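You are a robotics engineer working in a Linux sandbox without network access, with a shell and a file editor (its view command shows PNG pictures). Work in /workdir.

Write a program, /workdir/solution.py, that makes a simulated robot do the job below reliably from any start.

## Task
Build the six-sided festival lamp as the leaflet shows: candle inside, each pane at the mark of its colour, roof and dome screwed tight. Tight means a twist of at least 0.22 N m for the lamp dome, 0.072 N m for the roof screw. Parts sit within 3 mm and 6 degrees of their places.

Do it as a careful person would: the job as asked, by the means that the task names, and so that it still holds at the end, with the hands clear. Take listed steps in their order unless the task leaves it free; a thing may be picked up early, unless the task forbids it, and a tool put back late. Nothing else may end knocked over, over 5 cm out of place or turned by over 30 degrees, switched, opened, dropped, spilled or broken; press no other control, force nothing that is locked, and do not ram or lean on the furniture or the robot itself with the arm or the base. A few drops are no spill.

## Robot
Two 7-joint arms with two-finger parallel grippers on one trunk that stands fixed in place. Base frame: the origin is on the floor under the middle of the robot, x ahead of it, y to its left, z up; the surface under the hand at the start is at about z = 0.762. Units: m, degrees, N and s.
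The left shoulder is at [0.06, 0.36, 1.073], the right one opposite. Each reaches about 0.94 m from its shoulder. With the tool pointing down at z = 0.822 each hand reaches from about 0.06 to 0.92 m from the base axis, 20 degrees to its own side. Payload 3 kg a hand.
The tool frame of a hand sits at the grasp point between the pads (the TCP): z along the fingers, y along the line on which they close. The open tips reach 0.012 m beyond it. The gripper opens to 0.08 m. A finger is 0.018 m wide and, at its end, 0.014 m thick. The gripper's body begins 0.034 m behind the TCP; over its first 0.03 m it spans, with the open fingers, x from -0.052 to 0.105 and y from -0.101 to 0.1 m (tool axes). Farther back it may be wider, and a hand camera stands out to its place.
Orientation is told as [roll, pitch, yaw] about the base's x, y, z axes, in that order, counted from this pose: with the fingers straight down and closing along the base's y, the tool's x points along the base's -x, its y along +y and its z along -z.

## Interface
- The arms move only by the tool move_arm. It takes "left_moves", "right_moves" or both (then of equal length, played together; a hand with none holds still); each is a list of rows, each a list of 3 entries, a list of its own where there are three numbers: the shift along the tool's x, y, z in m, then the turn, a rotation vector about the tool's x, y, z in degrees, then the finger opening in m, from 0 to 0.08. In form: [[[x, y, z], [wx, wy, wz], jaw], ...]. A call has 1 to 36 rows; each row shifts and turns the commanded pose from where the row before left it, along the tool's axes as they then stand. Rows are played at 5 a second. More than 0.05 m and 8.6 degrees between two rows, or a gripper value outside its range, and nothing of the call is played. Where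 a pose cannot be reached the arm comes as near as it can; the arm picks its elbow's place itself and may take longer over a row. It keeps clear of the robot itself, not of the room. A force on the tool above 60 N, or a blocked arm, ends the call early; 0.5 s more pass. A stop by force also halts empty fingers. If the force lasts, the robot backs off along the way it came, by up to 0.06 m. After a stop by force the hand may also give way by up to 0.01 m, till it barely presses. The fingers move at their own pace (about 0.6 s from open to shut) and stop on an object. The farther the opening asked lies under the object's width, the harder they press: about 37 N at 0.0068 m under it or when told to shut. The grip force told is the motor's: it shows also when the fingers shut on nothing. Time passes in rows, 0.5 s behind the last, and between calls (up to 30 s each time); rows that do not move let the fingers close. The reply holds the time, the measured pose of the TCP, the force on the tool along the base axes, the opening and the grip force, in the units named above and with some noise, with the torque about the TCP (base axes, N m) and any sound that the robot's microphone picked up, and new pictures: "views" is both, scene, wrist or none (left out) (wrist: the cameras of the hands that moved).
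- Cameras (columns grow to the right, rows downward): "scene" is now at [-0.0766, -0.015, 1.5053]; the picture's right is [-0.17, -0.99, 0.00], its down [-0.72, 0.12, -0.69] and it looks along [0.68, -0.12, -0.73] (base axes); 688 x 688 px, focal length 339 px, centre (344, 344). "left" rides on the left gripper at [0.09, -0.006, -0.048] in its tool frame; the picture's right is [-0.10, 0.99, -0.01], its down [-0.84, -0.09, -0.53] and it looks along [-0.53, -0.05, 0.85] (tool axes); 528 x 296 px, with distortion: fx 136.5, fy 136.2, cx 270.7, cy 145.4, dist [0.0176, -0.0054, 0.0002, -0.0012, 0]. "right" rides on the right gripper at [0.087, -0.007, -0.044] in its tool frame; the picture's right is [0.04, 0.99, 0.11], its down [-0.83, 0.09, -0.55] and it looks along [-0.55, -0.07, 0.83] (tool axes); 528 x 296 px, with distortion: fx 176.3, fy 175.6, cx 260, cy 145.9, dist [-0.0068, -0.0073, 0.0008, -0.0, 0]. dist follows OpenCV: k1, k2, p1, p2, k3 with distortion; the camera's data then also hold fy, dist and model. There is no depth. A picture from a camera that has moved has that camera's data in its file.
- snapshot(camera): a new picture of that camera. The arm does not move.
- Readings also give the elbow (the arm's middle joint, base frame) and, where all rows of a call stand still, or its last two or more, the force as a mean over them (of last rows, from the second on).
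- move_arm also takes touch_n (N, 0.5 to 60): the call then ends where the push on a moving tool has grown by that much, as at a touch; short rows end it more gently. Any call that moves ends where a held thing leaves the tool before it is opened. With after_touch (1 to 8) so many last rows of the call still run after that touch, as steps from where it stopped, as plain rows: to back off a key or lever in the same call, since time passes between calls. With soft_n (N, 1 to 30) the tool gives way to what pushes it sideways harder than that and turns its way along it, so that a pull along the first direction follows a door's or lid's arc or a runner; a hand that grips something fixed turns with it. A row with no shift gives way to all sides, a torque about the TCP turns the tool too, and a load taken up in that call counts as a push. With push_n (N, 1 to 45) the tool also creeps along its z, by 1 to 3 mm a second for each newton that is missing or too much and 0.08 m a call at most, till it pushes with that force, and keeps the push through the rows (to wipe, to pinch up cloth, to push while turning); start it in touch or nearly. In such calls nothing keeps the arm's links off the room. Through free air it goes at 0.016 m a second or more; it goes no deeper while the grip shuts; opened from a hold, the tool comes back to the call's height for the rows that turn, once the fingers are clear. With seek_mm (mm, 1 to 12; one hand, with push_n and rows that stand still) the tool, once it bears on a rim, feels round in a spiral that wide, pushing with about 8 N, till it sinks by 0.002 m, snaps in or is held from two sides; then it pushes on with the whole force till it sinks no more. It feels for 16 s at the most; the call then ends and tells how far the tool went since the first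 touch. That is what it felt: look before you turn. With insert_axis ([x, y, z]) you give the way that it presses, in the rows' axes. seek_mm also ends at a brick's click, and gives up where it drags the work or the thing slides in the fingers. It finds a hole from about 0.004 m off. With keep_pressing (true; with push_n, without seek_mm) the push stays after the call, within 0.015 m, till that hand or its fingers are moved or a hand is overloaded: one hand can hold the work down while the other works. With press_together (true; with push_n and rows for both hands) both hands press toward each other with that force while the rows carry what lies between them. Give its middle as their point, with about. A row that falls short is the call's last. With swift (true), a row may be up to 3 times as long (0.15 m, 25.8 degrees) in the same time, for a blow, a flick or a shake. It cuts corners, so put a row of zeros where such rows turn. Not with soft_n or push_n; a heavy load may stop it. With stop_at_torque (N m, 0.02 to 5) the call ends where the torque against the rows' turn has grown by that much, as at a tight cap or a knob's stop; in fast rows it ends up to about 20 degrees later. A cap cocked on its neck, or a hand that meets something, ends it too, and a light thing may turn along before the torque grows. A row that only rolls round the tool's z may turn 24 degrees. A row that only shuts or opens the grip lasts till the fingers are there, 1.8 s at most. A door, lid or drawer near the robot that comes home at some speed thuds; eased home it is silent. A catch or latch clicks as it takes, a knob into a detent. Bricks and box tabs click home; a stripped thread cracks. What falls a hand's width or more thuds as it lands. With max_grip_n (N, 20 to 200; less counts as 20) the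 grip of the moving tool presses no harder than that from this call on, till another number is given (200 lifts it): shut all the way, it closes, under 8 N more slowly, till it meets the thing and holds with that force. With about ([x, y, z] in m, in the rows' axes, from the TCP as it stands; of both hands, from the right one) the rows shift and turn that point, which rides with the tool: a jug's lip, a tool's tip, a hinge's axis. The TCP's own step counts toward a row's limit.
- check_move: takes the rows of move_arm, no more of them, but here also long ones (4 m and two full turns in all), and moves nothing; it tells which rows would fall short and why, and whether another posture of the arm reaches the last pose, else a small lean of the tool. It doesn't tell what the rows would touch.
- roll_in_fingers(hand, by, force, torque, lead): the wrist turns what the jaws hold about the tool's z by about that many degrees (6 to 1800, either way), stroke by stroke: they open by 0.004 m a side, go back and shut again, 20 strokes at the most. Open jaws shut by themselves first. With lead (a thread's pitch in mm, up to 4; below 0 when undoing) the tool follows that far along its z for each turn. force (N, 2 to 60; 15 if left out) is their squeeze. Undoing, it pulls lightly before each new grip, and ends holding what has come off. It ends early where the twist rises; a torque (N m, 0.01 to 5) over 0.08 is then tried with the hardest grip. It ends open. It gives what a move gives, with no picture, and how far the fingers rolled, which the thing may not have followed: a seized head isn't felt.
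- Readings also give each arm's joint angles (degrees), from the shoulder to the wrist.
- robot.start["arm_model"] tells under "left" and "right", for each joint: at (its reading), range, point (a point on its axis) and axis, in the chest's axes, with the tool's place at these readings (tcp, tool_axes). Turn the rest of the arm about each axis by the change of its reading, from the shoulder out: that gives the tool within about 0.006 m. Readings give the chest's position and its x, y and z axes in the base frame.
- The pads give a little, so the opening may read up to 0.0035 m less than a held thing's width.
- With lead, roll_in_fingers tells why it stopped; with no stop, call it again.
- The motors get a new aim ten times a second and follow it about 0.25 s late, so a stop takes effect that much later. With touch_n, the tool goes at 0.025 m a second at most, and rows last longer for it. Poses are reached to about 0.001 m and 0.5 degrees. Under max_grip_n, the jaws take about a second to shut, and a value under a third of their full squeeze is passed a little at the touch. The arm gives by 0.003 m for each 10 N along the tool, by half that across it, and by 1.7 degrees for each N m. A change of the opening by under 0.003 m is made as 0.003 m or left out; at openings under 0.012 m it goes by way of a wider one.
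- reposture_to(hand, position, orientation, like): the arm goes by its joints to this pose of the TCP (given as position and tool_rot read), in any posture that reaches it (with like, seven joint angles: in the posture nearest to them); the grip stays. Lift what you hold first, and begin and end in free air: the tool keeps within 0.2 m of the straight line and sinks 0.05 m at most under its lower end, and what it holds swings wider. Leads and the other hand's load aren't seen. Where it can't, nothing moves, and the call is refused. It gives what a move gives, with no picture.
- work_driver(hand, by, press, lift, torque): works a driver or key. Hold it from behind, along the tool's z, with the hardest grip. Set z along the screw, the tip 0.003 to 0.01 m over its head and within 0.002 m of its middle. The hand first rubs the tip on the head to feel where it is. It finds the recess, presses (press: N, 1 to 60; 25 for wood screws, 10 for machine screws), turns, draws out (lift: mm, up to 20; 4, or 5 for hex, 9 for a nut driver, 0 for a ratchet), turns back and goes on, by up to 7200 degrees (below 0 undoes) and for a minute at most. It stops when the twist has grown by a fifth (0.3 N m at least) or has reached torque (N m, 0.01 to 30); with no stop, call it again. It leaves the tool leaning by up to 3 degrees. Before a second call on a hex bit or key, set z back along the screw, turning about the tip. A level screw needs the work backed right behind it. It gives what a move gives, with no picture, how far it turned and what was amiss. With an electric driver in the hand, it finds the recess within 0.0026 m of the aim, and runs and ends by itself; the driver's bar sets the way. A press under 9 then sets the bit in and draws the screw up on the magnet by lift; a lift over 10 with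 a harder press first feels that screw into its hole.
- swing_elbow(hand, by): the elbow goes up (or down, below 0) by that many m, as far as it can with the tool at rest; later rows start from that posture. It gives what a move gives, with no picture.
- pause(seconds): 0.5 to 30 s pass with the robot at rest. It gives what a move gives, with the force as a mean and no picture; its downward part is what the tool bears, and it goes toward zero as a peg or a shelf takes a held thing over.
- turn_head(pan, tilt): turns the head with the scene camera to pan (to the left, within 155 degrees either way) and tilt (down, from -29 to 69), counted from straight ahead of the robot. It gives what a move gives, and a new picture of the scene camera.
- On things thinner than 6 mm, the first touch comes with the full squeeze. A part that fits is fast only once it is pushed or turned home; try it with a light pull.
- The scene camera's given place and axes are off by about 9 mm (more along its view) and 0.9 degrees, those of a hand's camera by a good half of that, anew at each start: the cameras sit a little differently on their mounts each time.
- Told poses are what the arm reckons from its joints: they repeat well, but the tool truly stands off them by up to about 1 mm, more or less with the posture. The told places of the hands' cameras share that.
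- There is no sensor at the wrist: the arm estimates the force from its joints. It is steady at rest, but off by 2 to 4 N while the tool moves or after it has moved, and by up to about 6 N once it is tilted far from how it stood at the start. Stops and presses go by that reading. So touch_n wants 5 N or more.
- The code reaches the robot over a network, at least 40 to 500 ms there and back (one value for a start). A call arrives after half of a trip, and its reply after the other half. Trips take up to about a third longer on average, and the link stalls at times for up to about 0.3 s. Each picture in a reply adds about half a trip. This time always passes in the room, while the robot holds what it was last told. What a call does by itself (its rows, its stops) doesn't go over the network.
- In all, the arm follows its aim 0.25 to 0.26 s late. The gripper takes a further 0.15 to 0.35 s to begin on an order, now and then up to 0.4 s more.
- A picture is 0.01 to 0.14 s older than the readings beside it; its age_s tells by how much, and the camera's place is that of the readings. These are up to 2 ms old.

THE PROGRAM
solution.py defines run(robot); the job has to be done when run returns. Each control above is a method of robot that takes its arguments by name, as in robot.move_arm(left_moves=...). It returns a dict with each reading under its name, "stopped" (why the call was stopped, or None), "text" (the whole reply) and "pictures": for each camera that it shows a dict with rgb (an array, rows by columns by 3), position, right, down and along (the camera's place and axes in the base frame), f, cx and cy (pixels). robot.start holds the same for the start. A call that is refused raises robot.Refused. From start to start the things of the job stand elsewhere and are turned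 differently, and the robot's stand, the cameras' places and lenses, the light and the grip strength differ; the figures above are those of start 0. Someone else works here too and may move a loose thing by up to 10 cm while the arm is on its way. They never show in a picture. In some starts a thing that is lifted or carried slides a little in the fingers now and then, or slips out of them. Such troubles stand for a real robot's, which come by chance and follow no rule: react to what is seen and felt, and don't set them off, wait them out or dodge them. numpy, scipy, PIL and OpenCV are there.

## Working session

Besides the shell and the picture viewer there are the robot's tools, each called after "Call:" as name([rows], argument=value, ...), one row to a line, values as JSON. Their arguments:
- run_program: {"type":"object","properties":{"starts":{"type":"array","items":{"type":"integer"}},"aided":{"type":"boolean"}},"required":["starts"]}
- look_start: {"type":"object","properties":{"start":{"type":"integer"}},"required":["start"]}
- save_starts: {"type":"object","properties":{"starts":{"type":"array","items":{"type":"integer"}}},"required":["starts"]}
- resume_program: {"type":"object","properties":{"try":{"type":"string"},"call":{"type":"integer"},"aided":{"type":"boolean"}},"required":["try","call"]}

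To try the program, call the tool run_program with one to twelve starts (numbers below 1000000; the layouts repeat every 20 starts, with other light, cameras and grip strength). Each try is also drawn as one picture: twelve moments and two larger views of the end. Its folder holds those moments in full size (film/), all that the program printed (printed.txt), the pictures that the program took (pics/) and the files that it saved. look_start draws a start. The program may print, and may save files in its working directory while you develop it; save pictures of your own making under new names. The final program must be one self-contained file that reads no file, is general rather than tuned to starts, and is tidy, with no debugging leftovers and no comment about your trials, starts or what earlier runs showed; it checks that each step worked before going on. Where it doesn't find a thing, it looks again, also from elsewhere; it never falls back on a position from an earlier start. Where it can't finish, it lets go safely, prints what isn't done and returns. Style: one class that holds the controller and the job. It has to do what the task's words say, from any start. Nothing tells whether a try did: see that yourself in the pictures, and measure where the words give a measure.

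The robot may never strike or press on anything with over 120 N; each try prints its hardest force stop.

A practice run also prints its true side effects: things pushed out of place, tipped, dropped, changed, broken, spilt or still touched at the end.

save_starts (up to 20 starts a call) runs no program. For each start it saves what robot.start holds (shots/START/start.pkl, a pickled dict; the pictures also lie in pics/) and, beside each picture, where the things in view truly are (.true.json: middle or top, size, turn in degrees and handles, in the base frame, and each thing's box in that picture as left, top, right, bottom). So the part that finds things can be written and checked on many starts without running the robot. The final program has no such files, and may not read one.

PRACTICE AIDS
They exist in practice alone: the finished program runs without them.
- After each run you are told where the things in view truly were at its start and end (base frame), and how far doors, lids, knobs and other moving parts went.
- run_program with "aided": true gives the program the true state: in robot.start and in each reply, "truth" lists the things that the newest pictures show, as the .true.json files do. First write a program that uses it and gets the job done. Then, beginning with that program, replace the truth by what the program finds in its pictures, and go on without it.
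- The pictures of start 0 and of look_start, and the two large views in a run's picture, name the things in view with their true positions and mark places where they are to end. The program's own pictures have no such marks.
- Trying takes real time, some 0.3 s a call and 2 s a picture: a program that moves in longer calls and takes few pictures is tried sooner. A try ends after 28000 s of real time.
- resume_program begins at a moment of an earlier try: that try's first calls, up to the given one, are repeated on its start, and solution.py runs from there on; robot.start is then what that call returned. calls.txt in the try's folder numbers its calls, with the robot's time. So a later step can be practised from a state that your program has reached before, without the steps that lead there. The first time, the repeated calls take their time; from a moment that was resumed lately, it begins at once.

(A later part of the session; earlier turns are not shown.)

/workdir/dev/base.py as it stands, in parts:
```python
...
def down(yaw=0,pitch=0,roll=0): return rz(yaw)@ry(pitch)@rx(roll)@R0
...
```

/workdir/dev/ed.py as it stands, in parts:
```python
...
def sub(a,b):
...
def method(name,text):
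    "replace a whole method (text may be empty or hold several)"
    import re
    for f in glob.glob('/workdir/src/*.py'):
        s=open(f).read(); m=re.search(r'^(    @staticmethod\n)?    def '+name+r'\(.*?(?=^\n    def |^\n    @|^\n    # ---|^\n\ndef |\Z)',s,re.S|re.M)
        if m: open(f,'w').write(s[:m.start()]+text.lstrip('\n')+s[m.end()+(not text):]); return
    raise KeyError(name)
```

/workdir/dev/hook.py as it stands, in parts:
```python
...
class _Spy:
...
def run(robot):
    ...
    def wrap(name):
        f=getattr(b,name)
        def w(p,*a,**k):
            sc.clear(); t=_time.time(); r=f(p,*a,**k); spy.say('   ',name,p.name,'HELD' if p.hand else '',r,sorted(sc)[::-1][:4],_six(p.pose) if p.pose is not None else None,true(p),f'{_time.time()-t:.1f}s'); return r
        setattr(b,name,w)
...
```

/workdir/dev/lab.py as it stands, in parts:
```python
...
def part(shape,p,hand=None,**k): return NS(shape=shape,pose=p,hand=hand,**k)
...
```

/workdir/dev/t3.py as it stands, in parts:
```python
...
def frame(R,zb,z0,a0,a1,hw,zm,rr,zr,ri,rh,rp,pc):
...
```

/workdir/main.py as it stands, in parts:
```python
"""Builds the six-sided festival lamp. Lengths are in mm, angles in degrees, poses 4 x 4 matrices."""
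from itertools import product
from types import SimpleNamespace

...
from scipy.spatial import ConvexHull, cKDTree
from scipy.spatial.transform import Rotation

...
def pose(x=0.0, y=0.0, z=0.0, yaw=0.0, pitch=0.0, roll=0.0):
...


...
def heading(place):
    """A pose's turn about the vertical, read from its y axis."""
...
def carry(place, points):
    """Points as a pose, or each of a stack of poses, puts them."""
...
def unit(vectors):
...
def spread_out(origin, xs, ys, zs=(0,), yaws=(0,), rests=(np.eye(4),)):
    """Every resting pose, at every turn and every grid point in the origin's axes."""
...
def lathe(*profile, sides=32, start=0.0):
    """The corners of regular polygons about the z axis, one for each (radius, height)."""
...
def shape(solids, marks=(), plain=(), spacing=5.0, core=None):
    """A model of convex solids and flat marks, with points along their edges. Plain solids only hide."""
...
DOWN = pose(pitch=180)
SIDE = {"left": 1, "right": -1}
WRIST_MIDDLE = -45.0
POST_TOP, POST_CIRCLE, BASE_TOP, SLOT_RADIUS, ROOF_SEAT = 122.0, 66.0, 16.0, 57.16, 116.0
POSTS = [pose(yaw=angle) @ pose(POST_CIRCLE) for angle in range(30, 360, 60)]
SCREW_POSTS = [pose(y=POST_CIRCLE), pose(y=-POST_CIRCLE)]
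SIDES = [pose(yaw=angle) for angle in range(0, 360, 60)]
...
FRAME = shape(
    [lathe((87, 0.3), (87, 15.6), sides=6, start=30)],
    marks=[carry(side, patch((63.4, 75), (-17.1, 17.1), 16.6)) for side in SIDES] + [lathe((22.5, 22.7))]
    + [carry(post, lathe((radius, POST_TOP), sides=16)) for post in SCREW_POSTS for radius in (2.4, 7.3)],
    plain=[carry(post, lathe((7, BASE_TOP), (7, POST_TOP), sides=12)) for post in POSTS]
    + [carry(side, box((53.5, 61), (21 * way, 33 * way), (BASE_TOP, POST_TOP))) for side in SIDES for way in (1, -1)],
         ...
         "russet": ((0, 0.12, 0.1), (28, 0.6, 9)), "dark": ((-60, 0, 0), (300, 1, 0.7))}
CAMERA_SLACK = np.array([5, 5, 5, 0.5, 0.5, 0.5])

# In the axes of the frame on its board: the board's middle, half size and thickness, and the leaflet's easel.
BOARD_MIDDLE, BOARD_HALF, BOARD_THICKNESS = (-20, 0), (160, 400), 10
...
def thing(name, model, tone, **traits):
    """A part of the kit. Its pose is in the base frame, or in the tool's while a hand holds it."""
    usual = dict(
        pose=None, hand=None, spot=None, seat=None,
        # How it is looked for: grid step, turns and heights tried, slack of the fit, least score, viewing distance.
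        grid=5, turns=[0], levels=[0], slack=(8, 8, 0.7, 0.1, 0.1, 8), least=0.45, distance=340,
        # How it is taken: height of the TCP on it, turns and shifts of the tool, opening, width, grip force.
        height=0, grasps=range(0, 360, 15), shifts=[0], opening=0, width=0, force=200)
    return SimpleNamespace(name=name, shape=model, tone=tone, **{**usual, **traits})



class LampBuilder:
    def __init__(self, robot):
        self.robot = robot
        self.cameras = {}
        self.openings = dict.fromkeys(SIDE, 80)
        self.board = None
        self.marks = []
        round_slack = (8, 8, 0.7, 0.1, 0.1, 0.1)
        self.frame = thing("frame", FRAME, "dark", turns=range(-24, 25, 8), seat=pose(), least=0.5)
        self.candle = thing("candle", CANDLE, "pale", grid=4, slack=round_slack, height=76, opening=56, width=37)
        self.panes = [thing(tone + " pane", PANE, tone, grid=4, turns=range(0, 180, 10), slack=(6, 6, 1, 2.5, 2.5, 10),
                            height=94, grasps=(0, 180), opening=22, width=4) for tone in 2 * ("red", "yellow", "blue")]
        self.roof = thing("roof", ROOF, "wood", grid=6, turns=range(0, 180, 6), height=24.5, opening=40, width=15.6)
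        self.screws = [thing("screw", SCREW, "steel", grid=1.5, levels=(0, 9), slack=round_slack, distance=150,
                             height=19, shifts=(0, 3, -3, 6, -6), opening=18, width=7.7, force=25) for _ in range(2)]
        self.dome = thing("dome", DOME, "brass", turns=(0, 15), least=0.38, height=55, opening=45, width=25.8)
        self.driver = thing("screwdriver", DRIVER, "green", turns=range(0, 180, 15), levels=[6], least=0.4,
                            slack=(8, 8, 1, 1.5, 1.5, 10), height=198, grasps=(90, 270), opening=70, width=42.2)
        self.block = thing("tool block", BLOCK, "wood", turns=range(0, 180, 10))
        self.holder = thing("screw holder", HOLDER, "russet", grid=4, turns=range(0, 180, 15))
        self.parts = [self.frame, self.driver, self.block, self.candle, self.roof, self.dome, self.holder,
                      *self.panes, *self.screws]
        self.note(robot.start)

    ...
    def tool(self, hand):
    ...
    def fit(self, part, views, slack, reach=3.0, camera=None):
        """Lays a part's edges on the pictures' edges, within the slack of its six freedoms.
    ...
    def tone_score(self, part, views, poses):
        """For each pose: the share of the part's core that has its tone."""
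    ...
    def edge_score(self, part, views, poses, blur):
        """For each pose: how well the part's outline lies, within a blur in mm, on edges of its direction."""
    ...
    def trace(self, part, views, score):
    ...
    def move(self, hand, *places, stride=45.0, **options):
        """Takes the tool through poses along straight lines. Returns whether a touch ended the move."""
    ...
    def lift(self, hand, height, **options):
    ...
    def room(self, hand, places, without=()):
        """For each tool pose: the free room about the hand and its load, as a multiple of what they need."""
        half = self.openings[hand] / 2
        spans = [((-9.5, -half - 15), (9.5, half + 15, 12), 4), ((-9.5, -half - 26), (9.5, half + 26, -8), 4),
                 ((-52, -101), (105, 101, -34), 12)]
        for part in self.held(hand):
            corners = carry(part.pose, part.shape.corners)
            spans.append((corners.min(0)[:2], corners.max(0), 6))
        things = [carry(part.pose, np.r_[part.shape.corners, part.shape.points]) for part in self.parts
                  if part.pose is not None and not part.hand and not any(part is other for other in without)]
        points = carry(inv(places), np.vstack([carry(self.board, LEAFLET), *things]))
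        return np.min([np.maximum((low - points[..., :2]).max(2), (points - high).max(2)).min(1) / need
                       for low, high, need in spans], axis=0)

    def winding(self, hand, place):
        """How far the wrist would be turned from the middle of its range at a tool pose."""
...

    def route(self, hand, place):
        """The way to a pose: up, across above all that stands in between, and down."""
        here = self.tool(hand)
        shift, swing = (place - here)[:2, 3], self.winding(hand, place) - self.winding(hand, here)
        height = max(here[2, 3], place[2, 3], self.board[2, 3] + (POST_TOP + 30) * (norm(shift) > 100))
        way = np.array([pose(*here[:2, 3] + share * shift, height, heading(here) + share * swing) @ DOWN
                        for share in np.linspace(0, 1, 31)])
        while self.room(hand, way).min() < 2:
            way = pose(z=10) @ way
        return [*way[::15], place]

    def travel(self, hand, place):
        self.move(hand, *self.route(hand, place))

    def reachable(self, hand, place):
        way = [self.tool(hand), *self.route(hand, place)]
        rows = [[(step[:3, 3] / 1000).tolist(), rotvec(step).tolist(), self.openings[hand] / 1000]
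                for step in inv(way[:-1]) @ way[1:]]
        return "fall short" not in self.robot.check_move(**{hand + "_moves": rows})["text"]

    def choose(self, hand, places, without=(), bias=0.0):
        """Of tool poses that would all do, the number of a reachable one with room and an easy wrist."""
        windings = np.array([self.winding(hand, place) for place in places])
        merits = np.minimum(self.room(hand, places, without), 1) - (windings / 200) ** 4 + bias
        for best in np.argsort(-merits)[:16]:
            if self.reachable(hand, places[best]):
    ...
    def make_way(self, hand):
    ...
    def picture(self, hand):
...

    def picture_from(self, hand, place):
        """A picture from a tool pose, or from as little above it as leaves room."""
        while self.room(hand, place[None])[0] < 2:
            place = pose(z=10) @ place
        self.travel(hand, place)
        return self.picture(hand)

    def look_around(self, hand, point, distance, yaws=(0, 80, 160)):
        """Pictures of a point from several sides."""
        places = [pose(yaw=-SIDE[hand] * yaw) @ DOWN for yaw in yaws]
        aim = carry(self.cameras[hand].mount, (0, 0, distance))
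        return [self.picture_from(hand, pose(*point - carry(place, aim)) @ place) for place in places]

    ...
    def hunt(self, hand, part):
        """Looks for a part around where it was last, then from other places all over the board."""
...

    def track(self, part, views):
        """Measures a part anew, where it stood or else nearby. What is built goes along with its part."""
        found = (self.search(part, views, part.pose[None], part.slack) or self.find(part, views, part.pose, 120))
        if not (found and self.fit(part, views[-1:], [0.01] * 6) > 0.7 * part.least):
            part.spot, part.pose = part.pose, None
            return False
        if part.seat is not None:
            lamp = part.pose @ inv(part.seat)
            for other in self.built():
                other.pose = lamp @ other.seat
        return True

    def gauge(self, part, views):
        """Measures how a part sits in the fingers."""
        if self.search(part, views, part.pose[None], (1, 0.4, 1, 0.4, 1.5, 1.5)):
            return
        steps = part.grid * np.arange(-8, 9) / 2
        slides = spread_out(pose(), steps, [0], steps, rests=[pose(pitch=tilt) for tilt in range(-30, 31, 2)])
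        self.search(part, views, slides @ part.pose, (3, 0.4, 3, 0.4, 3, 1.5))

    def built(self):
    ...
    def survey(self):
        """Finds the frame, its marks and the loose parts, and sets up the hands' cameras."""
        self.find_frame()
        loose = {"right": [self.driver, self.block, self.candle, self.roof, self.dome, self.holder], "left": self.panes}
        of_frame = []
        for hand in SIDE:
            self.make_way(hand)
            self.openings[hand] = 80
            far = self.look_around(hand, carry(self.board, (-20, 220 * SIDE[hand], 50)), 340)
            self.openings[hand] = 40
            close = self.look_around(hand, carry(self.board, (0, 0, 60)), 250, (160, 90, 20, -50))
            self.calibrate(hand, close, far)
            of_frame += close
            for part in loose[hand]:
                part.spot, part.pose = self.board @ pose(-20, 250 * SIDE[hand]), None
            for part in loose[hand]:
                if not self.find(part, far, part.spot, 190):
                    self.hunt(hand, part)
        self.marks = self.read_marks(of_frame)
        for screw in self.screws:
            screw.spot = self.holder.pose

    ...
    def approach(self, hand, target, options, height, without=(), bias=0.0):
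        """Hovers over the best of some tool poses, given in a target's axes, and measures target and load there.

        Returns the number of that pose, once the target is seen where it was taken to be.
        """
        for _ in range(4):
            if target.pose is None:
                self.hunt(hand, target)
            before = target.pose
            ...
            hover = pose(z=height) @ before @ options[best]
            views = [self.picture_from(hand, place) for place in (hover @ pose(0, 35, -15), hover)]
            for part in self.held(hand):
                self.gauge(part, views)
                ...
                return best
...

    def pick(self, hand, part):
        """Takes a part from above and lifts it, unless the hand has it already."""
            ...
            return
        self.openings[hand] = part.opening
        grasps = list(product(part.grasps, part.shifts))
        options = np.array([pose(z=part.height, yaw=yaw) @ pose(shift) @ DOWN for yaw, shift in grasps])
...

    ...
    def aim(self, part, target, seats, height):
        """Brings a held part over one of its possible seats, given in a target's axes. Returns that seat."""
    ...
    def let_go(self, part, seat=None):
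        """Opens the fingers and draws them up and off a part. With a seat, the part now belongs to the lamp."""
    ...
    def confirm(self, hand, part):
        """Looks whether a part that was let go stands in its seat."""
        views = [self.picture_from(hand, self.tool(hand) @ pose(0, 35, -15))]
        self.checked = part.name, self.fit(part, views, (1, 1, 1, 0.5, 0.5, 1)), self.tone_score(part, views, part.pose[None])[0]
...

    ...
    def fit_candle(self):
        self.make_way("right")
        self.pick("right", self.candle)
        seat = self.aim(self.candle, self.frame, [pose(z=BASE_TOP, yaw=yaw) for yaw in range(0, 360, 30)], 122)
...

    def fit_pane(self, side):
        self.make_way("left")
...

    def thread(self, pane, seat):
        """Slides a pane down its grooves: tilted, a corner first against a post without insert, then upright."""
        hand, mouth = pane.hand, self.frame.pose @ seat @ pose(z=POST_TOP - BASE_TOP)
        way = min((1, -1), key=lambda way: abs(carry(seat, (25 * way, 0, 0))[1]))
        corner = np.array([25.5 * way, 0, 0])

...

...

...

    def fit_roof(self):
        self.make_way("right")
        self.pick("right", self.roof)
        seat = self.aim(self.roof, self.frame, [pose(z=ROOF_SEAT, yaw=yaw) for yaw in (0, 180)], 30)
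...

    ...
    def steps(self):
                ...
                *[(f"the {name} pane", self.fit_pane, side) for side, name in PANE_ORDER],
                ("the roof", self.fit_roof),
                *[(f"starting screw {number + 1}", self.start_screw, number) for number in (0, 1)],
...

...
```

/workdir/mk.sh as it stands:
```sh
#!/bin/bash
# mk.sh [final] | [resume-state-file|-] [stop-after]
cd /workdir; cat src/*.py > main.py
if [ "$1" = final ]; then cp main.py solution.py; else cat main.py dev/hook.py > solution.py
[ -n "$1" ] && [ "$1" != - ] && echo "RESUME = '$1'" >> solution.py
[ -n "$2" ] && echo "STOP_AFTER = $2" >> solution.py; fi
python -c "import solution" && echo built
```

```bash
cd /workdir/dev && python - <<'EOF'
from ed import *
sub('''+ [lathe((22.5, 22.7))]
    + [carry(post, lathe((radius, POST_TOP), sides=16)) for post in SCREW_POSTS for radius in (2.4, 7.3)],''',
'''+ [lathe((22.2, 22.7))]
    + [carry(post, lathe((7.1, POST_TOP), sides=16)) for post in POSTS]
    + [carry(post, lathe((2.4, POST_TOP), sides=16)) for post in SCREW_POSTS],''')
sub('''WRIST_MIDDLE = -45.0
''','''# The left shoulder; the sixth joint's place beside and behind the TCP; the middle of the seventh joint's range.
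SHOULDER, WRIST_ASIDE, WRIST_BEHIND, WRIST_MIDDLE = np.array([60, 360, 1073]), 88, 207, -45
EASY_STRETCH, FULL_STRETCH = 660, 708
''')
sub("grid=5, turns=[0], levels=[0], slack","grid=5, turns=[0], levels=[0], guises=[], slack")
sub("# How it is looked for: grid step, turns and heights tried, slack of the fit, least score, viewing distance.",
    "# How it is looked for: grid step, turns and heights tried, turns that look nearly alike, slack of the fit,\n        # least score, viewing distance.")
sub('seat=pose(), least=0.5)','seat=pose(), least=0.48)')
sub('''grid=6, turns=range(0, 180, 6), height=24.5, opening=40, width=15.6)''','''grid=6, turns=range(0, 60, 6), guises=(60, 120),
                          height=24.5, opening=40, width=15.6)''')
sub("shifts=(0, 3, -3, 6, -6)","shifts=(0, 4, -4, 7.5, -7.5)")
sub("levels=[6], least=0.4,\n","levels=[6], guises=[90], least=0.4,\n")
method('search','''
    def rate(self, part, views, place, slack):
        """Fits a part from a first guess, without keeping the result. Returns its score and pose."""
        known, part.pose = part.pose, place.astype(float)
        score = self.fit(part, views, slack) * min(1, 0.4 + self.tone_score(part, views, part.pose[None])[0])
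        place, part.pose = part.pose, known
        for twin in self.parts:
            if twin.name == part.name and twin is not part and twin.pose is not None:
                score *= cdist(carry(place, part.shape.core), carry(twin.pose, part.shape.core)).min() > 2.5 * part.grid
        self.trace(part, views, score)
        return score, place

    def search(self, part, views, poses, slack, results=(), tries=8):
        """Fits a part at the likeliest of many poses and takes the best result. Tells whether it is good enough."""
        tones = self.tone_score(part, views, poses)
        keep = tones >= 0.55 * tones.max()
        poses, results = poses[keep], list(results)
        scores = self.edge_score(part, views, poses, 0.6 * part.grid) * (1 + tones[keep])
        middles = carry(poses, part.shape.core.mean(0))
        for _ in range(tries):
            best = scores.argmax()
            scores[norm(middles - middles[best], axis=1) < 1.8 * part.grid] = -np.inf
            results.append(self.rate(part, views, poses[best], slack))
        _, place = max(results, key=itemgetter(0))
        if part.seat is None and not part.hand:
            results += [self.rate(part, views, place @ pose(yaw=yaw), slack) for yaw in (0, *part.guises)]
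        score, place = max(results, key=itemgetter(0))
        if score > part.least:
            part.pose = place
        return score > part.least
''')
sub("from itertools import product\n","from itertools import permutations, product\nfrom operator import itemgetter\n")
sub("from scipy.spatial.transform import","from scipy.spatial.distance import cdist\nfrom scipy.spatial.transform import")
method('find','''
    def find(self, part, views, spot, reach, results=()):
        """Searches pictures for a part that stands within reach of a spot."""
        steps = np.arange(-reach, reach + 1, part.grid)
        origin = pose(*spot[:2, 3], self.board[2, 3], heading(self.board))
        if part.seat is None:
            poses = spread_out(origin, steps, steps, part.levels, part.turns)
        else:
            poses = spread_out(origin, steps, steps, [0], self.frame.turns, [part.seat])
        beyond = abs(carry(inv(self.board), poses[:, :3, 3])[:, :2] - BOARD_MIDDLE) > BOARD_HALF
        poses[beyond.any(1), 2, 3] -= BOARD_THICKNESS
        return self.search(part, views, poses, part.slack, results)
''')
method('track','''
    def track(self, part, views):
        """Measures a part anew, where it stood or else nearby. What is built goes along with its part."""
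        score, place = self.rate(part, views, part.pose, part.slack if part.seat is None else BUILT_SLACK)
        found = self.find(part, views, part.pose, 110, [(score * 1.1, place)])
        if not found or self.rate(part, views[-1:], part.pose, BUILT_SLACK)[0] < 0.7 * part.least:
            part.spot, part.pose = part.pose, None
            return False
        if part.seat is not None:
            lamp = part.pose @ inv(part.seat)
            for other in self.built():
                other.pose = lamp @ other.seat
        return True
''')
sub("CAMERA_SLACK = np.array([5, 5, 5, 0.5, 0.5, 0.5])\n","CAMERA_SLACK = (5, 5, 5, 0.5, 0.5, 0.5)\nBUILT_SLACK = (0.5, 0.5, 0.3, 0.02, 0.02, 0.3)\n")
sub("slack=(8, 8, 0.7, 0.1, 0.1, 8)","slack=(8, 8, 0.7, 0.03, 0.03, 8)")
method('gauge','''
    def gauge(self, part, views):
        """Measures how a part sits in the fingers: as it was taken, or slid and turned between the pads."""
        score, place = self.rate(part, views, part.pose, (1, 0.4, 1, 0.4, 1.5, 1.5))
        steps = part.grid * np.arange(-8, 9) / 2
        slides = spread_out(pose(), steps, [0], steps, rests=[pose(pitch=tilt) for tilt in range(-24, 25, 2)])
        self.search(part, views, slides @ part.pose, (3, 0.4, 3, 0.4, 3, 1.5), [(score * 1.15, place)], tries=4)
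''')
method('picture_from','''
    def picture_from(self, hand, place):
        """A picture from a tool pose, or from as near to it as reach and room allow."""
        while self.room(hand, self.within_reach(hand, place)[None])[0] < 2:
            place = pose(z=10) @ place
        self.travel(hand, self.within_reach(hand, place))
        return self.picture(hand)
''')
sub("((-9.5, -half - 15), (9.5, half + 15, 12), 4)","((-10.5, -half - 15), (10.5, half + 15, 12), 4)")
sub('''    def route(self''','''    @staticmethod
    def stretch(hand, place):
        """How far the sixth joint is from the shoulder at a tool pose."""
        x, y, z = carry(inv(place), SHOULDER * (1, SIDE[hand], 1))
        return np.hypot(np.hypot(x, y) - WRIST_ASIDE, z + WRIST_BEHIND)

    def within_reach(self, hand, place):
        """A tool pose, drawn level toward the shoulder as far as the arm's length asks."""
        inward = unit((SHOULDER * (1, SIDE[hand], 1) - place[:3, 3])[:2])
        return pose(*1.1 * max(0, self.stretch(hand, place) - FULL_STRETCH) * inward) @ place

    def route(self''')
method('route','''
    def route(self, hand, place):
        """The way to a pose: up, across above all that stands in between, and down."""
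        here = self.tool(hand)
        shift, swing = (place - here)[:2, 3], self.winding(hand, place) - self.winding(hand, here)
        height = max(here[2, 3], place[2, 3], self.board[2, 3] + (POST_TOP + 30) * (norm(shift) > 100))
        level = [pose(*here[:2, 3] + share * shift, height, heading(here) + share * swing) @ DOWN
                 for share in np.linspace(0, 1, 31)]
        for rise in range(0, 400, 10):
            way = np.array([self.within_reach(hand, pose(z=rise) @ step) for step in level])
            if self.room(hand, way).min() > 2:
                break
        return [*way[::15], place]
''')
method('travel','''
    def travel(self, hand, place):
        """Goes to a pose by the route; where there is little room, it feels its way down."""
        way = self.route(hand, place)
        if self.room(hand, place[None])[0] > 1.5:
            self.move(hand, *way)
        else:
            self.move(hand, *way[:-1])
            if self.move(hand, place, stride=4, touch_n=7):
                self.move(hand, way[-2], stride=10)
                raise RuntimeError(f"something is in the {hand} hand's way")
        if norm((self.tool(hand) - place)[:3, 3]) > 25:
            raise RuntimeError(f"the {hand} hand doesn't get there")
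''')
sub('''            views = [self.picture_from(hand, place) for place in (hover @ pose(0, 35, -15), hover)]
''','''            views = [self.picture_beside(hand, hover)]
            self.travel(hand, hover)
            views.append(self.picture(hand))
''')
sub('''    def look_around(self''','''    def picture_beside(self, hand, place):
        """A picture from a little to the freer side of a tool pose."""
        sides = np.array([place @ pose(0, shift, -15) for shift in (35, -35)])
        merits = np.minimum(self.room(hand, sides), 2) - [self.stretch(hand, side) / 100 for side in sides]
        return self.picture_from(hand, sides[merits.argmax()])

    def look_around(self''')
sub("views = [self.picture_from(hand, self.tool(hand) @ pose(0, 35, -15))]","views = [self.picture_beside(hand, self.tool(hand))]")
method('fit_pane','''
    def plan_pane(self, side):
        """Which pane of its colour goes to a side, and by which hand, so that no arm has to stretch."""
        panes = [pane for pane in self.panes if pane.tone == self.marks[side] and pane.seat is None]
        sides = [side] + [other for other in range(6) if other != side and self.marks[other] == self.marks[side]]

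        def strain(pane, side, hand):
            ends = ((pane.spot if pane.pose is None else pane.pose) @ pose(z=130),
                    self.board @ SIDES[side] @ pose(SLOT_RADIUS, z=235))
            return (max(EASY_STRETCH, *(self.stretch(hand, pose(*end[:3, 3]) @ DOWN) for end in ends))
                    - EASY_STRETCH + 2 - SIDE[hand]) ** 3

        for pane in panes:
            if pane.hand:
                return pane, pane.hand
        pane = min(permutations(panes), key=lambda order: sum(
            min(strain(*pair, hand) for hand in SIDE) for pair in zip(order, sides)))[0]
        return pane, min(SIDE, key=lambda hand: strain(pane, side, hand))

    def fit_pane(self, side):
        pane, hand = self.plan_pane(side)
        self.pick(hand, pane)
        seats = [SIDES[side] @ pose(SLOT_RADIUS, 0, BASE_TOP, yaw) for yaw in (90, 270)]
        seat = self.aim(pane, self.frame, seats, 120)
        try:
            self.thread(pane, seat)
        except RuntimeError:
            self.lift(hand, self.frame.pose[2, 3] + 230 - self.tool(hand)[2, 3], stride=8)
            raise
        self.let_go(pane, seat)
        self.confirm(hand, pane)
''')
sub('''        way = min((1, -1), key=lambda way: abs(carry(seat, (25 * way, 0, 0))[1]))
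''','''        way = min((way for way in (1, -1) if abs(carry(seat, (25 * way, 0, 0))[1]) < 50),
                  key=lambda way: self.stretch(hand, mouth @ pose(30 * way) @ inv(pane.pose)))
''')
sub('''        self.make_way("right")
        self.pick("right", self.candle)''','''        self.pick("right", self.candle)''')
sub('''        self.make_way("right")
        self.pick("right", self.roof)''','''        self.pick("right", self.roof)''')
sub('''        self.openings[hand] = part.opening
        grasps =''','''        self.make_way(hand)
        self.openings[hand] = part.opening
        grasps =''')
sub('''    def fit_roof(self):''','''    def inspect(self):
        """Measures the frame and looks at what is in it, before the roof hides both."""
        self.make_way("right")
        views = self.look_around("right", carry(self.frame.pose, (0, 0, 60)), 250, (130, 60, -10))
        if not self.track(self.frame, views):
            self.hunt("right", self.frame)
            raise RuntimeError("the frame isn't where it was")
        self.checked = [(part.name, round(self.rate(part, views, part.pose, BUILT_SLACK)[0], 2)) for part in self.built()]

    def fit_roof(self):''')
sub('''                ("the roof", self.fit_roof),''','''                ("checking the frame", self.inspect), ("the roof", self.fit_roof),''')
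sub("def w(p,*a,**k):\n            sc.clear(); t","def w(p,*a,**k):\n            pre=sc[-1:] if len(a)>3 and len(a[3]) else ''; sc.clear(); t")
sub("r,sorted(sc)[::-1][:4]","r,pre,sorted(sc)[::-1][:4]")
EOF
cd ..; ./mk.sh
```

```text
built
```

Call:
run_program(starts=[6,9,1,7,11,0,2,15], aided=true)

```text
start 6: the program ran to its end; ended at 294 s after 150 calls; force stops 0; side effects: none; picture: runs/028_start6/film.png
truly, at the start (base frame, m): blue mosaic pane middle [0.692, 0.124, 0.802], turned 74.0 degrees; red mosaic pane middle [0.622, 0.13, 0.802], turned 172.0 degrees; yellow mosaic pane middle [0.527, 0.014, 0.802], turned -10.0 degrees; blue mosaic pane middle [0.607, 0.013, 0.802], turned -12.0 degrees; red mosaic pane middle [0.686, 0.005, 0.802], turned 170.0 degrees; yellow mosaic pane middle [0.543, 0.136, 0.802], turned 12.0 degrees; battery candle middle [0.54, -0.289, 0.798], turned -174.0 degrees; lamp roof middle [0.517, -0.487, 0.769], turned 172.0 degrees; lamp dome middle [0.714, -0.321, 0.785], turned -99.0 degrees; electric cross screwdriver middle [0.679, -0.455, 0.909], turned -94.0 degrees; way bar (green end pushed in: it drives in; red: o middle [0.675, -0.456, 0.858], slid to 0.005 (shut -0.005, open 0.005); lamp frame middle [0.63, -0.153, 0.811], turned -92.0 degrees; tool block middle [0.681, -0.458, 0.785], turned -93.0 degrees; lamp board middle [0.61, -0.159, 0.754], turned -93.0 degrees
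truly, at the end (base frame, m): blue mosaic pane middle [0.572, -0.15, 0.818], turned 87.0 degrees; red mosaic pane middle [0.622, 0.13, 0.802], turned 172.0 degrees; yellow mosaic pane middle [0.527, 0.014, 0.802], turned -10.0 degrees; blue mosaic pane middle [0.687, -0.156, 0.818], turned 87.0 degrees; red mosaic pane middle [0.599, -0.2, 0.818], turned -33.0 degrees; yellow mosaic pane middle [0.543, 0.136, 0.802], turned 12.0 degrees; battery candle middle [0.629, -0.152, 0.814], turned 155.0 degrees; lamp roof middle [0.517, -0.487, 0.769], turned 172.0 degrees; roof screw middle [0.464, -0.257, 0.757], turned 51.0 degrees; lamp dome middle [0.714, -0.321, 0.785], turned -99.0 degrees; electric cross screwdriver middle [0.679, -0.455, 0.909], turned -94.0 degrees; way bar (green end pushed in: it drives in; red: o middle [0.675, -0.456, 0.858], slid to 0.005 (shut -0.005, open 0.005); tool block middle [0.681, -0.458, 0.785], turned -93.0 degrees
truly, parts that move: way bar (green end pushed in: it drives in; red: o slides from -5 (shut) to 5 (open) mm: 5 at the start, 5 to 5 on the way, 5 at the end; electric cross screwdriver shaft turns from 0 (shut) to 360 (open) degrees: 0.1 at the start, 0.1 to 0.1 on the way, 0.1 at the end
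[143] Trouble with the back left pane: the right hand doesn't reach
[145] Trouble with the back left pane: the right hand doesn't reach
[147] Trouble with the back left pane: the right hand doesn't reach
[149] Trouble with the back left pane: the right hand doesn't reach
[150] Not done: the back left pane, the front left pane, the back right pane, checking the frame, the roof, starting screw 1, starting screw 2, tightening screw 1, tightening screw 2, putting the screwdriver back, the dome, tightening the dome
[150] sim 294s real 431s

start 9: the program ran to its end; ended at 212 s after 119 calls; force stops 0; side effects: none; picture: runs/028_start9/film.png
truly, at the start (base frame, m): yellow mosaic pane middle [0.631, 0.082, 0.806], turned -7.0 degrees; blue mosaic pane middle [0.462, 0.099, 0.806], turned 25.0 degrees; red mosaic pane middle [0.527, -0.006, 0.806], turned 93.0 degrees; yellow mosaic pane middle [0.632, -0.036, 0.806], turned 30.0 degrees; blue mosaic pane middle [0.552, 0.091, 0.806], turned -17.0 degrees; red mosaic pane middle [0.452, -0.021, 0.806], turned -29.0 degrees; battery candle middle [0.441, -0.338, 0.802], turned 87.0 degrees; lamp roof middle [0.409, -0.509, 0.772], turned 144.0 degrees; roof screw middle [0.392, -0.317, 0.769], turned 101.0 degrees; roof screw middle [0.39, -0.347, 0.769], turned -118.0 degrees; lamp dome middle [0.567, -0.414, 0.789], turned -165.0 degrees; electric cross screwdriver middle [0.583, -0.539, 0.913], turned -95.0 degrees; way bar (green end pushed in: it drives in; red: o middle [0.579, -0.538, 0.862], slid to 0.005 (shut -0.005, open 0.005); electric cross screwdriver shaft middle [0.584, -0.539, 0.809], turned to 0.0 degrees (shut 0.0, open 360.0); tool block middle [0.584, -0.539,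 0.789], turned -95.0 degrees; lamp frame middle [0.548, -0.199, 0.815], turned -95.0 degrees
truly, at the end (base frame, m): yellow mosaic pane middle [0.491, -0.194, 0.822], turned -95.0 degrees; blue mosaic pane middle [0.462, 0.099, 0.806], turned 25.0 degrees; red mosaic pane middle [0.527, -0.006, 0.806], turned 93.0 degrees; yellow mosaic pane middle [0.605, -0.204, 0.822], turned 85.0 degrees; blue mosaic pane middle [0.552, 0.091, 0.806], turned -17.0 degrees; red mosaic pane middle [0.452, -0.021, 0.806], turned -29.0 degrees; battery candle middle [0.547, -0.2, 0.818], turned 56.0 degrees; lamp roof middle [0.409, -0.509, 0.772], turned 144.0 degrees; lamp dome middle [0.567, -0.414, 0.789], turned -165.0 degrees; electric cross screwdriver middle [0.583, -0.539, 0.913], turned -95.0 degrees; way bar (green end pushed in: it drives in; red: o middle [0.579, -0.539, 0.862], slid to 0.005 (shut -0.005, open 0.005); tool block middle [0.584, -0.539, 0.789], turned -95.0 degrees
truly, parts that move: way bar (green end pushed in: it drives in; red: o slides from -5 (shut) to 5 (open) mm: 5 at the start, 5 to 5 on the way, 5 at the end; electric cross screwdriver shaft turns from 0 (shut) to 360 (open) degrees: 0 at the start, 0 to 0 on the way, 0 at the end
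[112] Trouble with the front right pane: the right hand doesn't reach
[114] Trouble with the front right pane: the right hand doesn't reach
[116] Trouble with the front right pane: the right hand doesn't reach
[118] Trouble with the front right pane: the right hand doesn't reach
[119] Not done: the front right pane, the back left pane, the front left pane, the back right pane, checking the frame, the roof, starting screw 1, starting screw 2, tightening screw 1, tightening screw 2, putting the screwdriver back, the dome, tightening the dome
[119] sim 212s real 277s

start 1: the program ran to its end; ended at 407 s after 243 calls; force stops 0; side effects: mosaic pane3 is still touched; picture: runs/028_start1/film.png
truly, at the start (base frame, m): blue mosaic pane middle [0.727, 0.238, 0.798], turned 178.0 degrees; yellow mosaic pane middle [0.52, 0.126, 0.798], turned 78.0 degrees; red mosaic pane middle [0.643, 0.123, 0.798], turned -3.0 degrees; blue mosaic pane middle [0.726, 0.118, 0.798], turned 146.0 degrees; yellow mosaic pane middle [0.561, 0.238, 0.798], turned 162.0 degrees; red mosaic pane middle [0.637, 0.239, 0.798], turned -91.0 degrees; battery candle middle [0.589, -0.2, 0.794], turned 171.0 degrees; lamp roof middle [0.56, -0.351, 0.764], turned -39.0 degrees; lamp dome middle [0.731, -0.244, 0.781], turned -8.0 degrees; electric cross screwdriver middle [0.715, -0.388, 0.905], turned -91.0 degrees; way bar (green end pushed in: it drives in; red: o middle [0.71, -0.388, 0.854], slid to 0.005 (shut -0.005, open 0.005); tool block middle [0.716, -0.387, 0.781], turned -91.0 degrees; lamp frame middle [0.654, -0.052, 0.807], turned -91.0 degrees; lamp board middle [0.634, -0.051, 0.75], turned -91.0 degrees
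truly, at the end (base frame, m): blue mosaic pane middle [0.712, -0.052, 0.814], turned 89.0 degrees; yellow mosaic pane middle [0.625, -0.101, 0.814], turned 149.0 degrees; red mosaic pane middle [0.643, 0.123, 0.798], turned -3.0 degrees; blue mosaic pane middle [0.597, -0.05, 0.814], turned 89.0 degrees; yellow mosaic pane middle [0.683, -0.002, 0.814], turned 149.0 degrees; red mosaic pane middle [0.617, 0.309, 1.021], turned -41.0 degrees; battery candle middle [0.654, -0.052, 0.81], turned 140.0 degrees; lamp roof middle [0.56, -0.351, 0.764], turned -39.0 degrees; lamp dome middle [0.731, -0.244, 0.781], turned -8.0 degrees; electric cross screwdriver middle [0.715, -0.388, 0.905], turned -91.0 degrees; way bar (green end pushed in: it drives in; red: o middle [0.71, -0.388, 0.854], slid to 0.005 (shut -0.005, open 0.005); electric cross screwdriver shaft middle [0.716, -0.388, 0.801], turned to -0.0 degrees (shut 0.0, open 360.0); tool block middle [0.716, -0.387, 0.781], turned -91.0 degrees
truly, parts that move: way bar (green end pushed in: it drives in; red: o slides from -5 (shut) to 5 (open) mm: 5 at the start, 5 to 5 on the way, 5 at the end; electric cross screwdriver shaft turns from 0 (shut) to 360 (open) degrees: -0 at the start, -0 to -0 on the way, -0 at the end
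[147] Trouble with the back left pane: the yellow pane slipped out of the fingers
[201] Trouble with the front left pane: the red pane catches 7 mm down its grooves
[214] Trouble with the front left pane: the red pane catches 13 mm down its grooves
[228] Trouble with the front left pane: the red pane catches 3 mm down its grooves
[242] Trouble with the front left pane: the red pane catches 4 mm down its grooves
[243] Not done: the front left pane, the back right pane, checking the frame, the roof, starting screw 1, starting screw 2, tightening screw 1, tightening screw 2, putting the screwdriver back, the dome, tightening the dome
[243] sim 407s real 644s

start 7: the program ran to its end; ended at 264 s after 144 calls; force stops 0; side effects: none; picture: runs/028_start7/film.png
truly, at the start (base frame, m): yellow mosaic pane middle [0.557, 0.105, 0.863], turned -161.0 degrees; red mosaic pane middle [0.465, -0.013, 0.863], turned 157.0 degrees; blue mosaic pane middle [0.66, 0.103, 0.863], turned 84.0 degrees; yellow mosaic pane middle [0.562, -0.01, 0.863], turned 4.0 degrees; red mosaic pane middle [0.456, 0.087, 0.863], turned 92.0 degrees; blue mosaic pane middle [0.625, -0.002, 0.863], turned -93.0 degrees; battery candle middle [0.482, -0.341, 0.859], turned 1.0 degrees; lamp roof middle [0.452, -0.489, 0.829], turned -127.0 degrees; roof screw middle [0.393, -0.309, 0.817], turned 101.0 degrees; lamp dome middle [0.642, -0.401, 0.846], turned 117.0 degrees; electric cross screwdriver middle [0.628, -0.523, 0.97], turned -91.0 degrees; way bar (green end pushed in: it drives in; red: o middle [0.623, -0.522, 0.919], slid to 0.005 (shut -0.005, open 0.005); tool block middle [0.627, -0.521, 0.846], turned -91.0 degrees; lamp frame middle [0.57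, -0.185, 0.872], turned -91.0 degrees; lamp board middle [0.55, -0.185, 0.815], turned -91.0 degrees; festival lamp leaflet middle [0.864, -0.119, 0.943], turned -86.0 degrees
truly, at the end (base frame, m): yellow mosaic pane middle [0.513, -0.184, 0.879], turned 88.0 degrees; red mosaic pane middle [0.54, -0.235, 0.879], turned -32.0 degrees; blue mosaic pane middle [0.66, 0.103, 0.863], turned 84.0 degrees; yellow mosaic pane middle [0.627, -0.187, 0.879], turned 88.0 degrees; red mosaic pane middle [0.456, 0.087, 0.863], turned 92.0 degrees; blue mosaic pane middle [0.625, -0.002, 0.863], turned -93.0 degrees; battery candle middle [0.569, -0.186, 0.875], turned -29.0 degrees; lamp roof middle [0.452, -0.489, 0.829], turned -127.0 degrees; lamp dome middle [0.642, -0.401, 0.846], turned 117.0 degrees; electric cross screwdriver middle [0.628, -0.523, 0.97], turned -91.0 degrees; way bar (green end pushed in: it drives in; red: o middle [0.623, -0.522, 0.919], slid to 0.005 (shut -0.005, open 0.005); tool block middle [0.627, -0.521, 0.846], turned -91.0 degrees
truly, parts that move: way bar (green end pushed in: it drives in; red: o slides from -5 (shut) to 5 (open) mm: 5 at the start, 5 to 5 on the way, 5 at the end; electric cross screwdriver shaft turns from 0 (shut) to 360 (open) degrees: 0 at the start, 0 to 0 on the way, 0 at the end
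[137] Trouble with the back left pane: the right hand doesn't reach
[139] Trouble with the back left pane: the right hand doesn't reach
[141] Trouble with the back left pane: the right hand doesn't reach
[143] Trouble with the back left pane: the right hand doesn't reach
[144] Not done: the back left pane, the front left pane, the back right pane, checking the frame, the roof, starting screw 1, starting screw 2, tightening screw 1, tightening screw 2, putting the screwdriver back, the dome, tightening the dome
[144] sim 264s real 381s

start 11: the program ran to its end; ended at 1088 s after 498 calls; force stops 0; side effects: none; picture: runs/028_start11/film.png
truly, at the start (base frame, m): blue mosaic pane middle [0.746, 0.042, 0.865], turned -98.0 degrees; red mosaic pane middle [0.557, 0.079, 0.865], turned -8.0 degrees; yellow mosaic pane middle [0.62, 0.075, 0.865], turned 124.0 degrees; blue mosaic pane middle [0.638, 0.192, 0.865], turned 159.0 degrees; red mosaic pane middle [0.744, 0.183, 0.865], turned -14.0 degrees; yellow mosaic pane middle [0.541, 0.199, 0.865], turned -6.0 degrees; battery candle middle [0.575, -0.275, 0.861], turned -114.0 degrees; lamp roof middle [0.512, -0.365, 0.831], turned -111.0 degrees; roof screw middle [0.471, -0.216, 0.819], turned -121.0 degrees; lamp dome middle [0.701, -0.267, 0.848], turned -55.0 degrees; electric cross screwdriver middle [0.678, -0.441, 0.972], turned -96.0 degrees; way bar (green end pushed in: it drives in; red: o middle [0.673, -0.44, 0.921], slid to 0.005 (shut -0.005, open 0.005); electric cross screwdriver shaft middle [0.677, -0.441, 0.868], turned to 0.0 degrees (shut 0.0, open 360.0); tool block middle [0.677, -0.441, 0.848], turned -96.0 degrees; lamp frame middle [0.648, -0.101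, 0.874], turned -96.0 degrees; lamp board middle [0.628, -0.099, 0.817], turned -96.0 degrees
truly, at the end (base frame, m): blue mosaic pane middle [0.704, -0.108, 0.881], turned 83.0 degrees; red mosaic pane middle [0.613, -0.146, 0.881], turned 143.0 degrees; yellow mosaic pane middle [0.67, -0.153, 0.881], turned -157.0 degrees; blue mosaic pane middle [0.591, -0.094, 0.881], turned 83.0 degrees; red mosaic pane middle [0.682, -0.055, 0.881], turned -37.0 degrees; yellow mosaic pane middle [0.626, -0.048, 0.881], turned 23.0 degrees; battery candle middle [0.647, -0.1, 0.877], turned -144.0 degrees; lamp roof middle [0.648, -0.1, 0.947], turned -97.0 degrees; roof screw middle [0.656, -0.035, 0.94], turned -66.0 degrees; lamp dome middle [0.701, -0.266, 0.848], turned -55.0 degrees; lamp frame middle [0.648, -0.1, 0.874], turned -97.0 degrees; lamp board middle [0.628, -0.099, 0.817], turned -96.0 degrees
truly, parts that move: way bar (green end pushed in: it drives in; red: o slides from -5 (shut) to 5 (open) mm: 5 at the start, 5 to 5 on the way, 5 at the end; electric cross screwdriver shaft turns from 0 (shut) to 360 (open) degrees: 0 at the start, 0 to 0 on the way, 0 at the end
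[365] Trouble with starting screw 2: the right hand doesn't get there
[408] Trouble with starting screw 2: the right hand doesn't get there
[451] Trouble with starting screw 2: the right hand doesn't get there
[494] Trouble with starting screw 2: the right hand doesn't get there
[495] Trouble with clearing the hands: the right hand doesn't get there
[496] Trouble with clearing the hands: the right hand doesn't get there
[497] Trouble with clearing the hands: the right hand doesn't get there
[498] Trouble with clearing the hands: the right hand doesn't get there
[498] Not done: starting screw 2, tightening screw 1, tightening screw 2, putting the screwdriver back, the dome, tightening the dome
[498] sim 1087s real 1227s

start 0: the program ran to its end; ended at 381 s after 221 calls; force stops 0; side effects: none; picture: runs/028_start0/film.png
truly, at the start (base frame, m): blue mosaic pane middle [0.657, 0.068, 0.824], turned -79.0 degrees; red mosaic pane middle [0.497, 0.047, 0.824], turned 12.0 degrees; yellow mosaic pane middle [0.678, 0.166, 0.824], turned 11.0 degrees; blue mosaic pane middle [0.587, 0.046, 0.824], turned 175.0 degrees; red mosaic pane middle [0.588, 0.166, 0.824], turned 153.0 degrees; yellow mosaic pane middle [0.498, 0.167, 0.824], turned -146.0 degrees; battery candle middle [0.552, -0.291, 0.82], turned -55.0 degrees; lamp roof middle [0.513, -0.414, 0.791], turned 21.0 degrees; roof screw middle [0.461, -0.253, 0.788], turned -170.0 degrees; roof screw middle [0.461, -0.283, 0.788], turned -139.0 degrees; lamp dome middle [0.714, -0.333, 0.807], turned -159.0 degrees; electric cross screwdriver middle [0.669, -0.459, 0.931], turned -90.0 degrees; way bar (green end pushed in: it drives in; red: o middle [0.664, -0.459, 0.881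], slid to 0.005 (shut -0.005, open 0.005); lamp frame middle [0.606, -0.124, 0.833], turned -90.0 degrees; lamp board middle [0.586, -0.124, 0.776], turned -90.0 degrees; electric cross screwdriver shaft middle [0.67, -0.459, 0.827], turned to 0.0 degrees (shut 0.0, open 360.0)
truly, at the end (base frame, m): blue mosaic pane middle [0.55, -0.124, 0.84], turned -90.0 degrees; red mosaic pane middle [0.578, -0.173, 0.84], turned 150.0 degrees; yellow mosaic pane middle [0.579, -0.074, 0.84], turned 30.0 degrees; blue mosaic pane middle [0.663, -0.123, 0.84], turned -90.0 degrees; red mosaic pane middle [0.635, -0.074, 0.84], turned 150.0 degrees; yellow mosaic pane middle [0.498, 0.167, 0.824], turned -146.0 degrees; battery candle middle [0.606, -0.123, 0.836], turned -86.0 degrees; lamp roof middle [0.513, -0.414, 0.791], turned 21.0 degrees; lamp dome middle [0.714, -0.333, 0.807], turned -159.0 degrees; electric cross screwdriver middle [0.669, -0.46, 0.931], turned -90.0 degrees; way bar (green end pushed in: it drives in; red: o middle [0.664, -0.46, 0.881], slid to 0.005 (shut -0.005, open 0.005); tool block middle [0.67, -0.459, 0.807], turned -90.0 degrees
truly, parts that move: way bar (green end pushed in: it drives in; red: o slides from -5 (shut) to 5 (open) mm: 5 at the start, 5 to 5 on the way, 5 at the end; electric cross screwdriver shaft turns from 0 (shut) to 360 (open) degrees: 0 at the start, 0 to 0 on the way, 0 at the end
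[140] Trouble with the front right pane: the red pane catches 13 mm down its grooves
[215] Trouble with the back right pane: the right hand doesn't reach
[217] Trouble with the back right pane: the right hand doesn't reach
[219] Trouble with the back right pane: the right hand doesn't reach
[221] Trouble with the back right pane: the right hand doesn't reach
[221] Not done: the back right pane, checking the frame, the roof, starting screw 1, starting screw 2, tightening screw 1, tightening screw 2, putting the screwdriver back, the dome, tightening the dome
[221] sim 379s real 549s

start 2: the program ran to its end; ended at 549 s after 304 calls; force stops 0; side effects: none; picture: runs/028_start2/film.png
truly, at the start (base frame, m): red mosaic pane middle [0.475, 0.093, 0.849], turned -5.0 degrees; blue mosaic pane middle [0.573, 0.205, 0.849], turned 170.0 degrees; yellow mosaic pane middle [0.421, 0.085, 0.849], turned 84.0 degrees; red mosaic pane middle [0.576, 0.077, 0.849], turned -172.0 degrees; blue mosaic pane middle [0.417, 0.215, 0.849], turned -153.0 degrees; yellow mosaic pane middle [0.488, 0.209, 0.849], turned 95.0 degrees; battery candle middle [0.389, -0.241, 0.845], turned -44.0 degrees; lamp roof middle [0.372, -0.348, 0.816], turned 41.0 degrees; lamp dome middle [0.53, -0.263, 0.832], turned 142.0 degrees; electric cross screwdriver middle [0.524, -0.425, 0.956], turned -96.0 degrees; way bar (green end pushed in: it drives in; red: o middle [0.519, -0.425, 0.906], slid to 0.005 (shut -0.005, open 0.005); lamp frame middle [0.496, -0.085, 0.858], turned -96.0 degrees; tool block middle [0.525, -0.425, 0.832], turned -96.0 degrees; lamp board middle [0.476, -0.083, 0.801], turned -96.0 degrees; festival lamp leaflet middle [0.8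, -0.101, 0.927], turned -96.0 degrees
truly, at the end (base frame, m): red mosaic pane middle [0.553, -0.091, 0.865], turned -96.0 degrees; blue mosaic pane middle [0.53, -0.039, 0.865], turned 144.0 degrees; yellow mosaic pane middle [0.465, 0.082, 0.811], turned 86.0 degrees; red mosaic pane middle [0.439, -0.079, 0.865], turned -96.0 degrees; blue mosaic pane middle [0.462, -0.131, 0.865], turned -36.0 degrees; yellow mosaic pane middle [0.472, -0.033, 0.865], turned -156.0 degrees; battery candle middle [0.496, -0.085, 0.861], turned -44.0 degrees; lamp roof middle [0.372, -0.348, 0.816], turned 41.0 degrees; roof screw middle [0.338, -0.199, 0.813], turned 125.0 degrees; roof screw middle [0.335, -0.229, 0.813], turned -96.0 degrees; lamp dome middle [0.53, -0.263, 0.832], turned 142.0 degrees; electric cross screwdriver middle [0.524, -0.426, 0.956], turned -96.0 degrees; way bar (green end pushed in: it drives in; red: o middle [0.519, -0.425, 0.906], slid to 0.005 (shut -0.005, open 0.005); tool block middle [0.525, -0.425, 0.832], turned -96.0 degrees; lamp frame middle [0.496, -0.085, 0.858], turned -96.0 degrees; lamp board middle [0.476, -0.083, 0.801], turned -96.0 degrees
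truly, parts that move: way bar (green end pushed in: it drives in; red: o slides from -5 (shut) to 5 (open) mm: 5 at the start, 5 to 5 on the way, 5 at the end; electric cross screwdriver shaft turns from 0 (shut) to 360 (open) degrees: -0 at the start, -0 to -0 on the way, -0 at the end
[211] Trouble with the back right pane: the yellow pane slipped out of the fingers
[298] Trouble with the back right pane: the left hand doesn't get there
[299] Trouble with the back right pane: the left hand doesn't get there
[300] Trouble with the back right pane: the left hand doesn't get there
[301] Trouble with clearing the hands: the left hand doesn't get there
[302] Trouble with clearing the hands: the left hand doesn't get there
[303] Trouble with clearing the hands: the left hand doesn't get there
[304] Trouble with clearing the hands: the left hand doesn't get there
[304] Not done: the back right pane, checking the frame, the roof, starting screw 1, starting screw 2, tightening screw 1, tightening screw 2, putting the screwdriver back, the dome, tightening the dome
[304] sim 549s real 663s

start 15: the program ran to its end; ended at 853 s after 586 calls; force stops 0; side effects: mosaic screw1 is still touched; picture: runs/028_start15/film.png
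truly, at the start (base frame, m): blue mosaic pane middle [0.517, 0.327, 0.777], turned -163.0 degrees; red mosaic pane middle [0.421, 0.196, 0.777], turned -86.0 degrees; yellow mosaic pane middle [0.35, 0.189, 0.777], turned -147.0 degrees; blue mosaic pane middle [0.354, 0.308, 0.777], turned 173.0 degrees; red mosaic pane middle [0.501, 0.212, 0.777], turned 151.0 degrees; yellow mosaic pane middle [0.428, 0.318, 0.777], turned 167.0 degrees; battery candle middle [0.422, -0.116, 0.773], turned 170.0 degrees; lamp roof middle [0.376, -0.301, 0.743], turned 64.0 degrees; roof screw middle [0.348, -0.142, 0.74], turned -84.0 degrees; lamp dome middle [0.576, -0.162, 0.76], turned 55.0 degrees; electric cross screwdriver middle [0.574, -0.297, 0.884], turned -84.0 degrees; way bar (green end pushed in: it drives in; red: o middle [0.569, -0.297, 0.833], slid to 0.005 (shut -0.005, open 0.005); tool block middle [0.575, -0.296, 0.76], turned -84.0 degrees; festival lamp leaflet middle [0.743, 0.153, 0.844], turned -83.0 degrees; lamp frame middle [0.477, 0.031, 0.786], turned -84.0 degrees; lamp board middle [0.457, 0.029, 0.729], turned -84.0 degrees
truly, at the end (base frame, m): blue mosaic pane middle [0.533, 0.037, 0.793], turned -85.0 degrees; red mosaic pane middle [0.453, -0.021, 0.793], turned -24.0 degrees; yellow mosaic pane middle [0.509, -0.015, 0.793], turned -145.0 degrees; blue mosaic pane middle [0.419, 0.026, 0.793], turned 95.0 degrees; red mosaic pane middle [0.5, 0.084, 0.793], turned 155.0 degrees; yellow mosaic pane middle [0.444, 0.078, 0.793], turned 35.0 degrees; battery candle middle [0.478, 0.032, 0.789], turned 140.0 degrees; lamp roof middle [0.477, 0.032, 0.859], turned -87.0 degrees; roof screw middle [0.473, -0.33, 1.03], turned -71.0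 degrees; lamp dome middle [0.576, -0.162, 0.76], turned 55.0 degrees; electric cross screwdriver middle [0.574, -0.297, 0.884], turned -84.0 degrees; way bar (green end pushed in: it drives in; red: o middle [0.569, -0.297, 0.833], slid to 0.005 (shut -0.005, open 0.005); electric cross screwdriver shaft middle [0.574, -0.296, 0.78], turned to -0.0 degrees (shut 0.0, open 360.0); tool block middle [0.575, -0.296, 0.76], turned -84.0 degrees
truly, parts that move: way bar (green end pushed in: it drives in; red: o slides from -5 (shut) to 5 (open) mm: 5 at the start, 5 to 5 on the way, 5 at the end; electric cross screwdriver shaft turns from 0 (shut) to 360 (open) degrees: 0 at the start, 0 to 0 on the way, -0 at the end
[350] Trouble with starting screw 1: the screw doesn't go into its place
[430] Trouble with starting screw 1: the screw doesn't go into its place
[508] Trouble with starting screw 1: the screw doesn't go into its place
[585] Trouble with starting screw 1: the screw doesn't go into its place
[586] Not done: starting screw 1, starting screw 2, tightening screw 1, tightening screw 2, putting the screwdriver back, the dome, tightening the dome
[586] sim 852s real 1405s
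```

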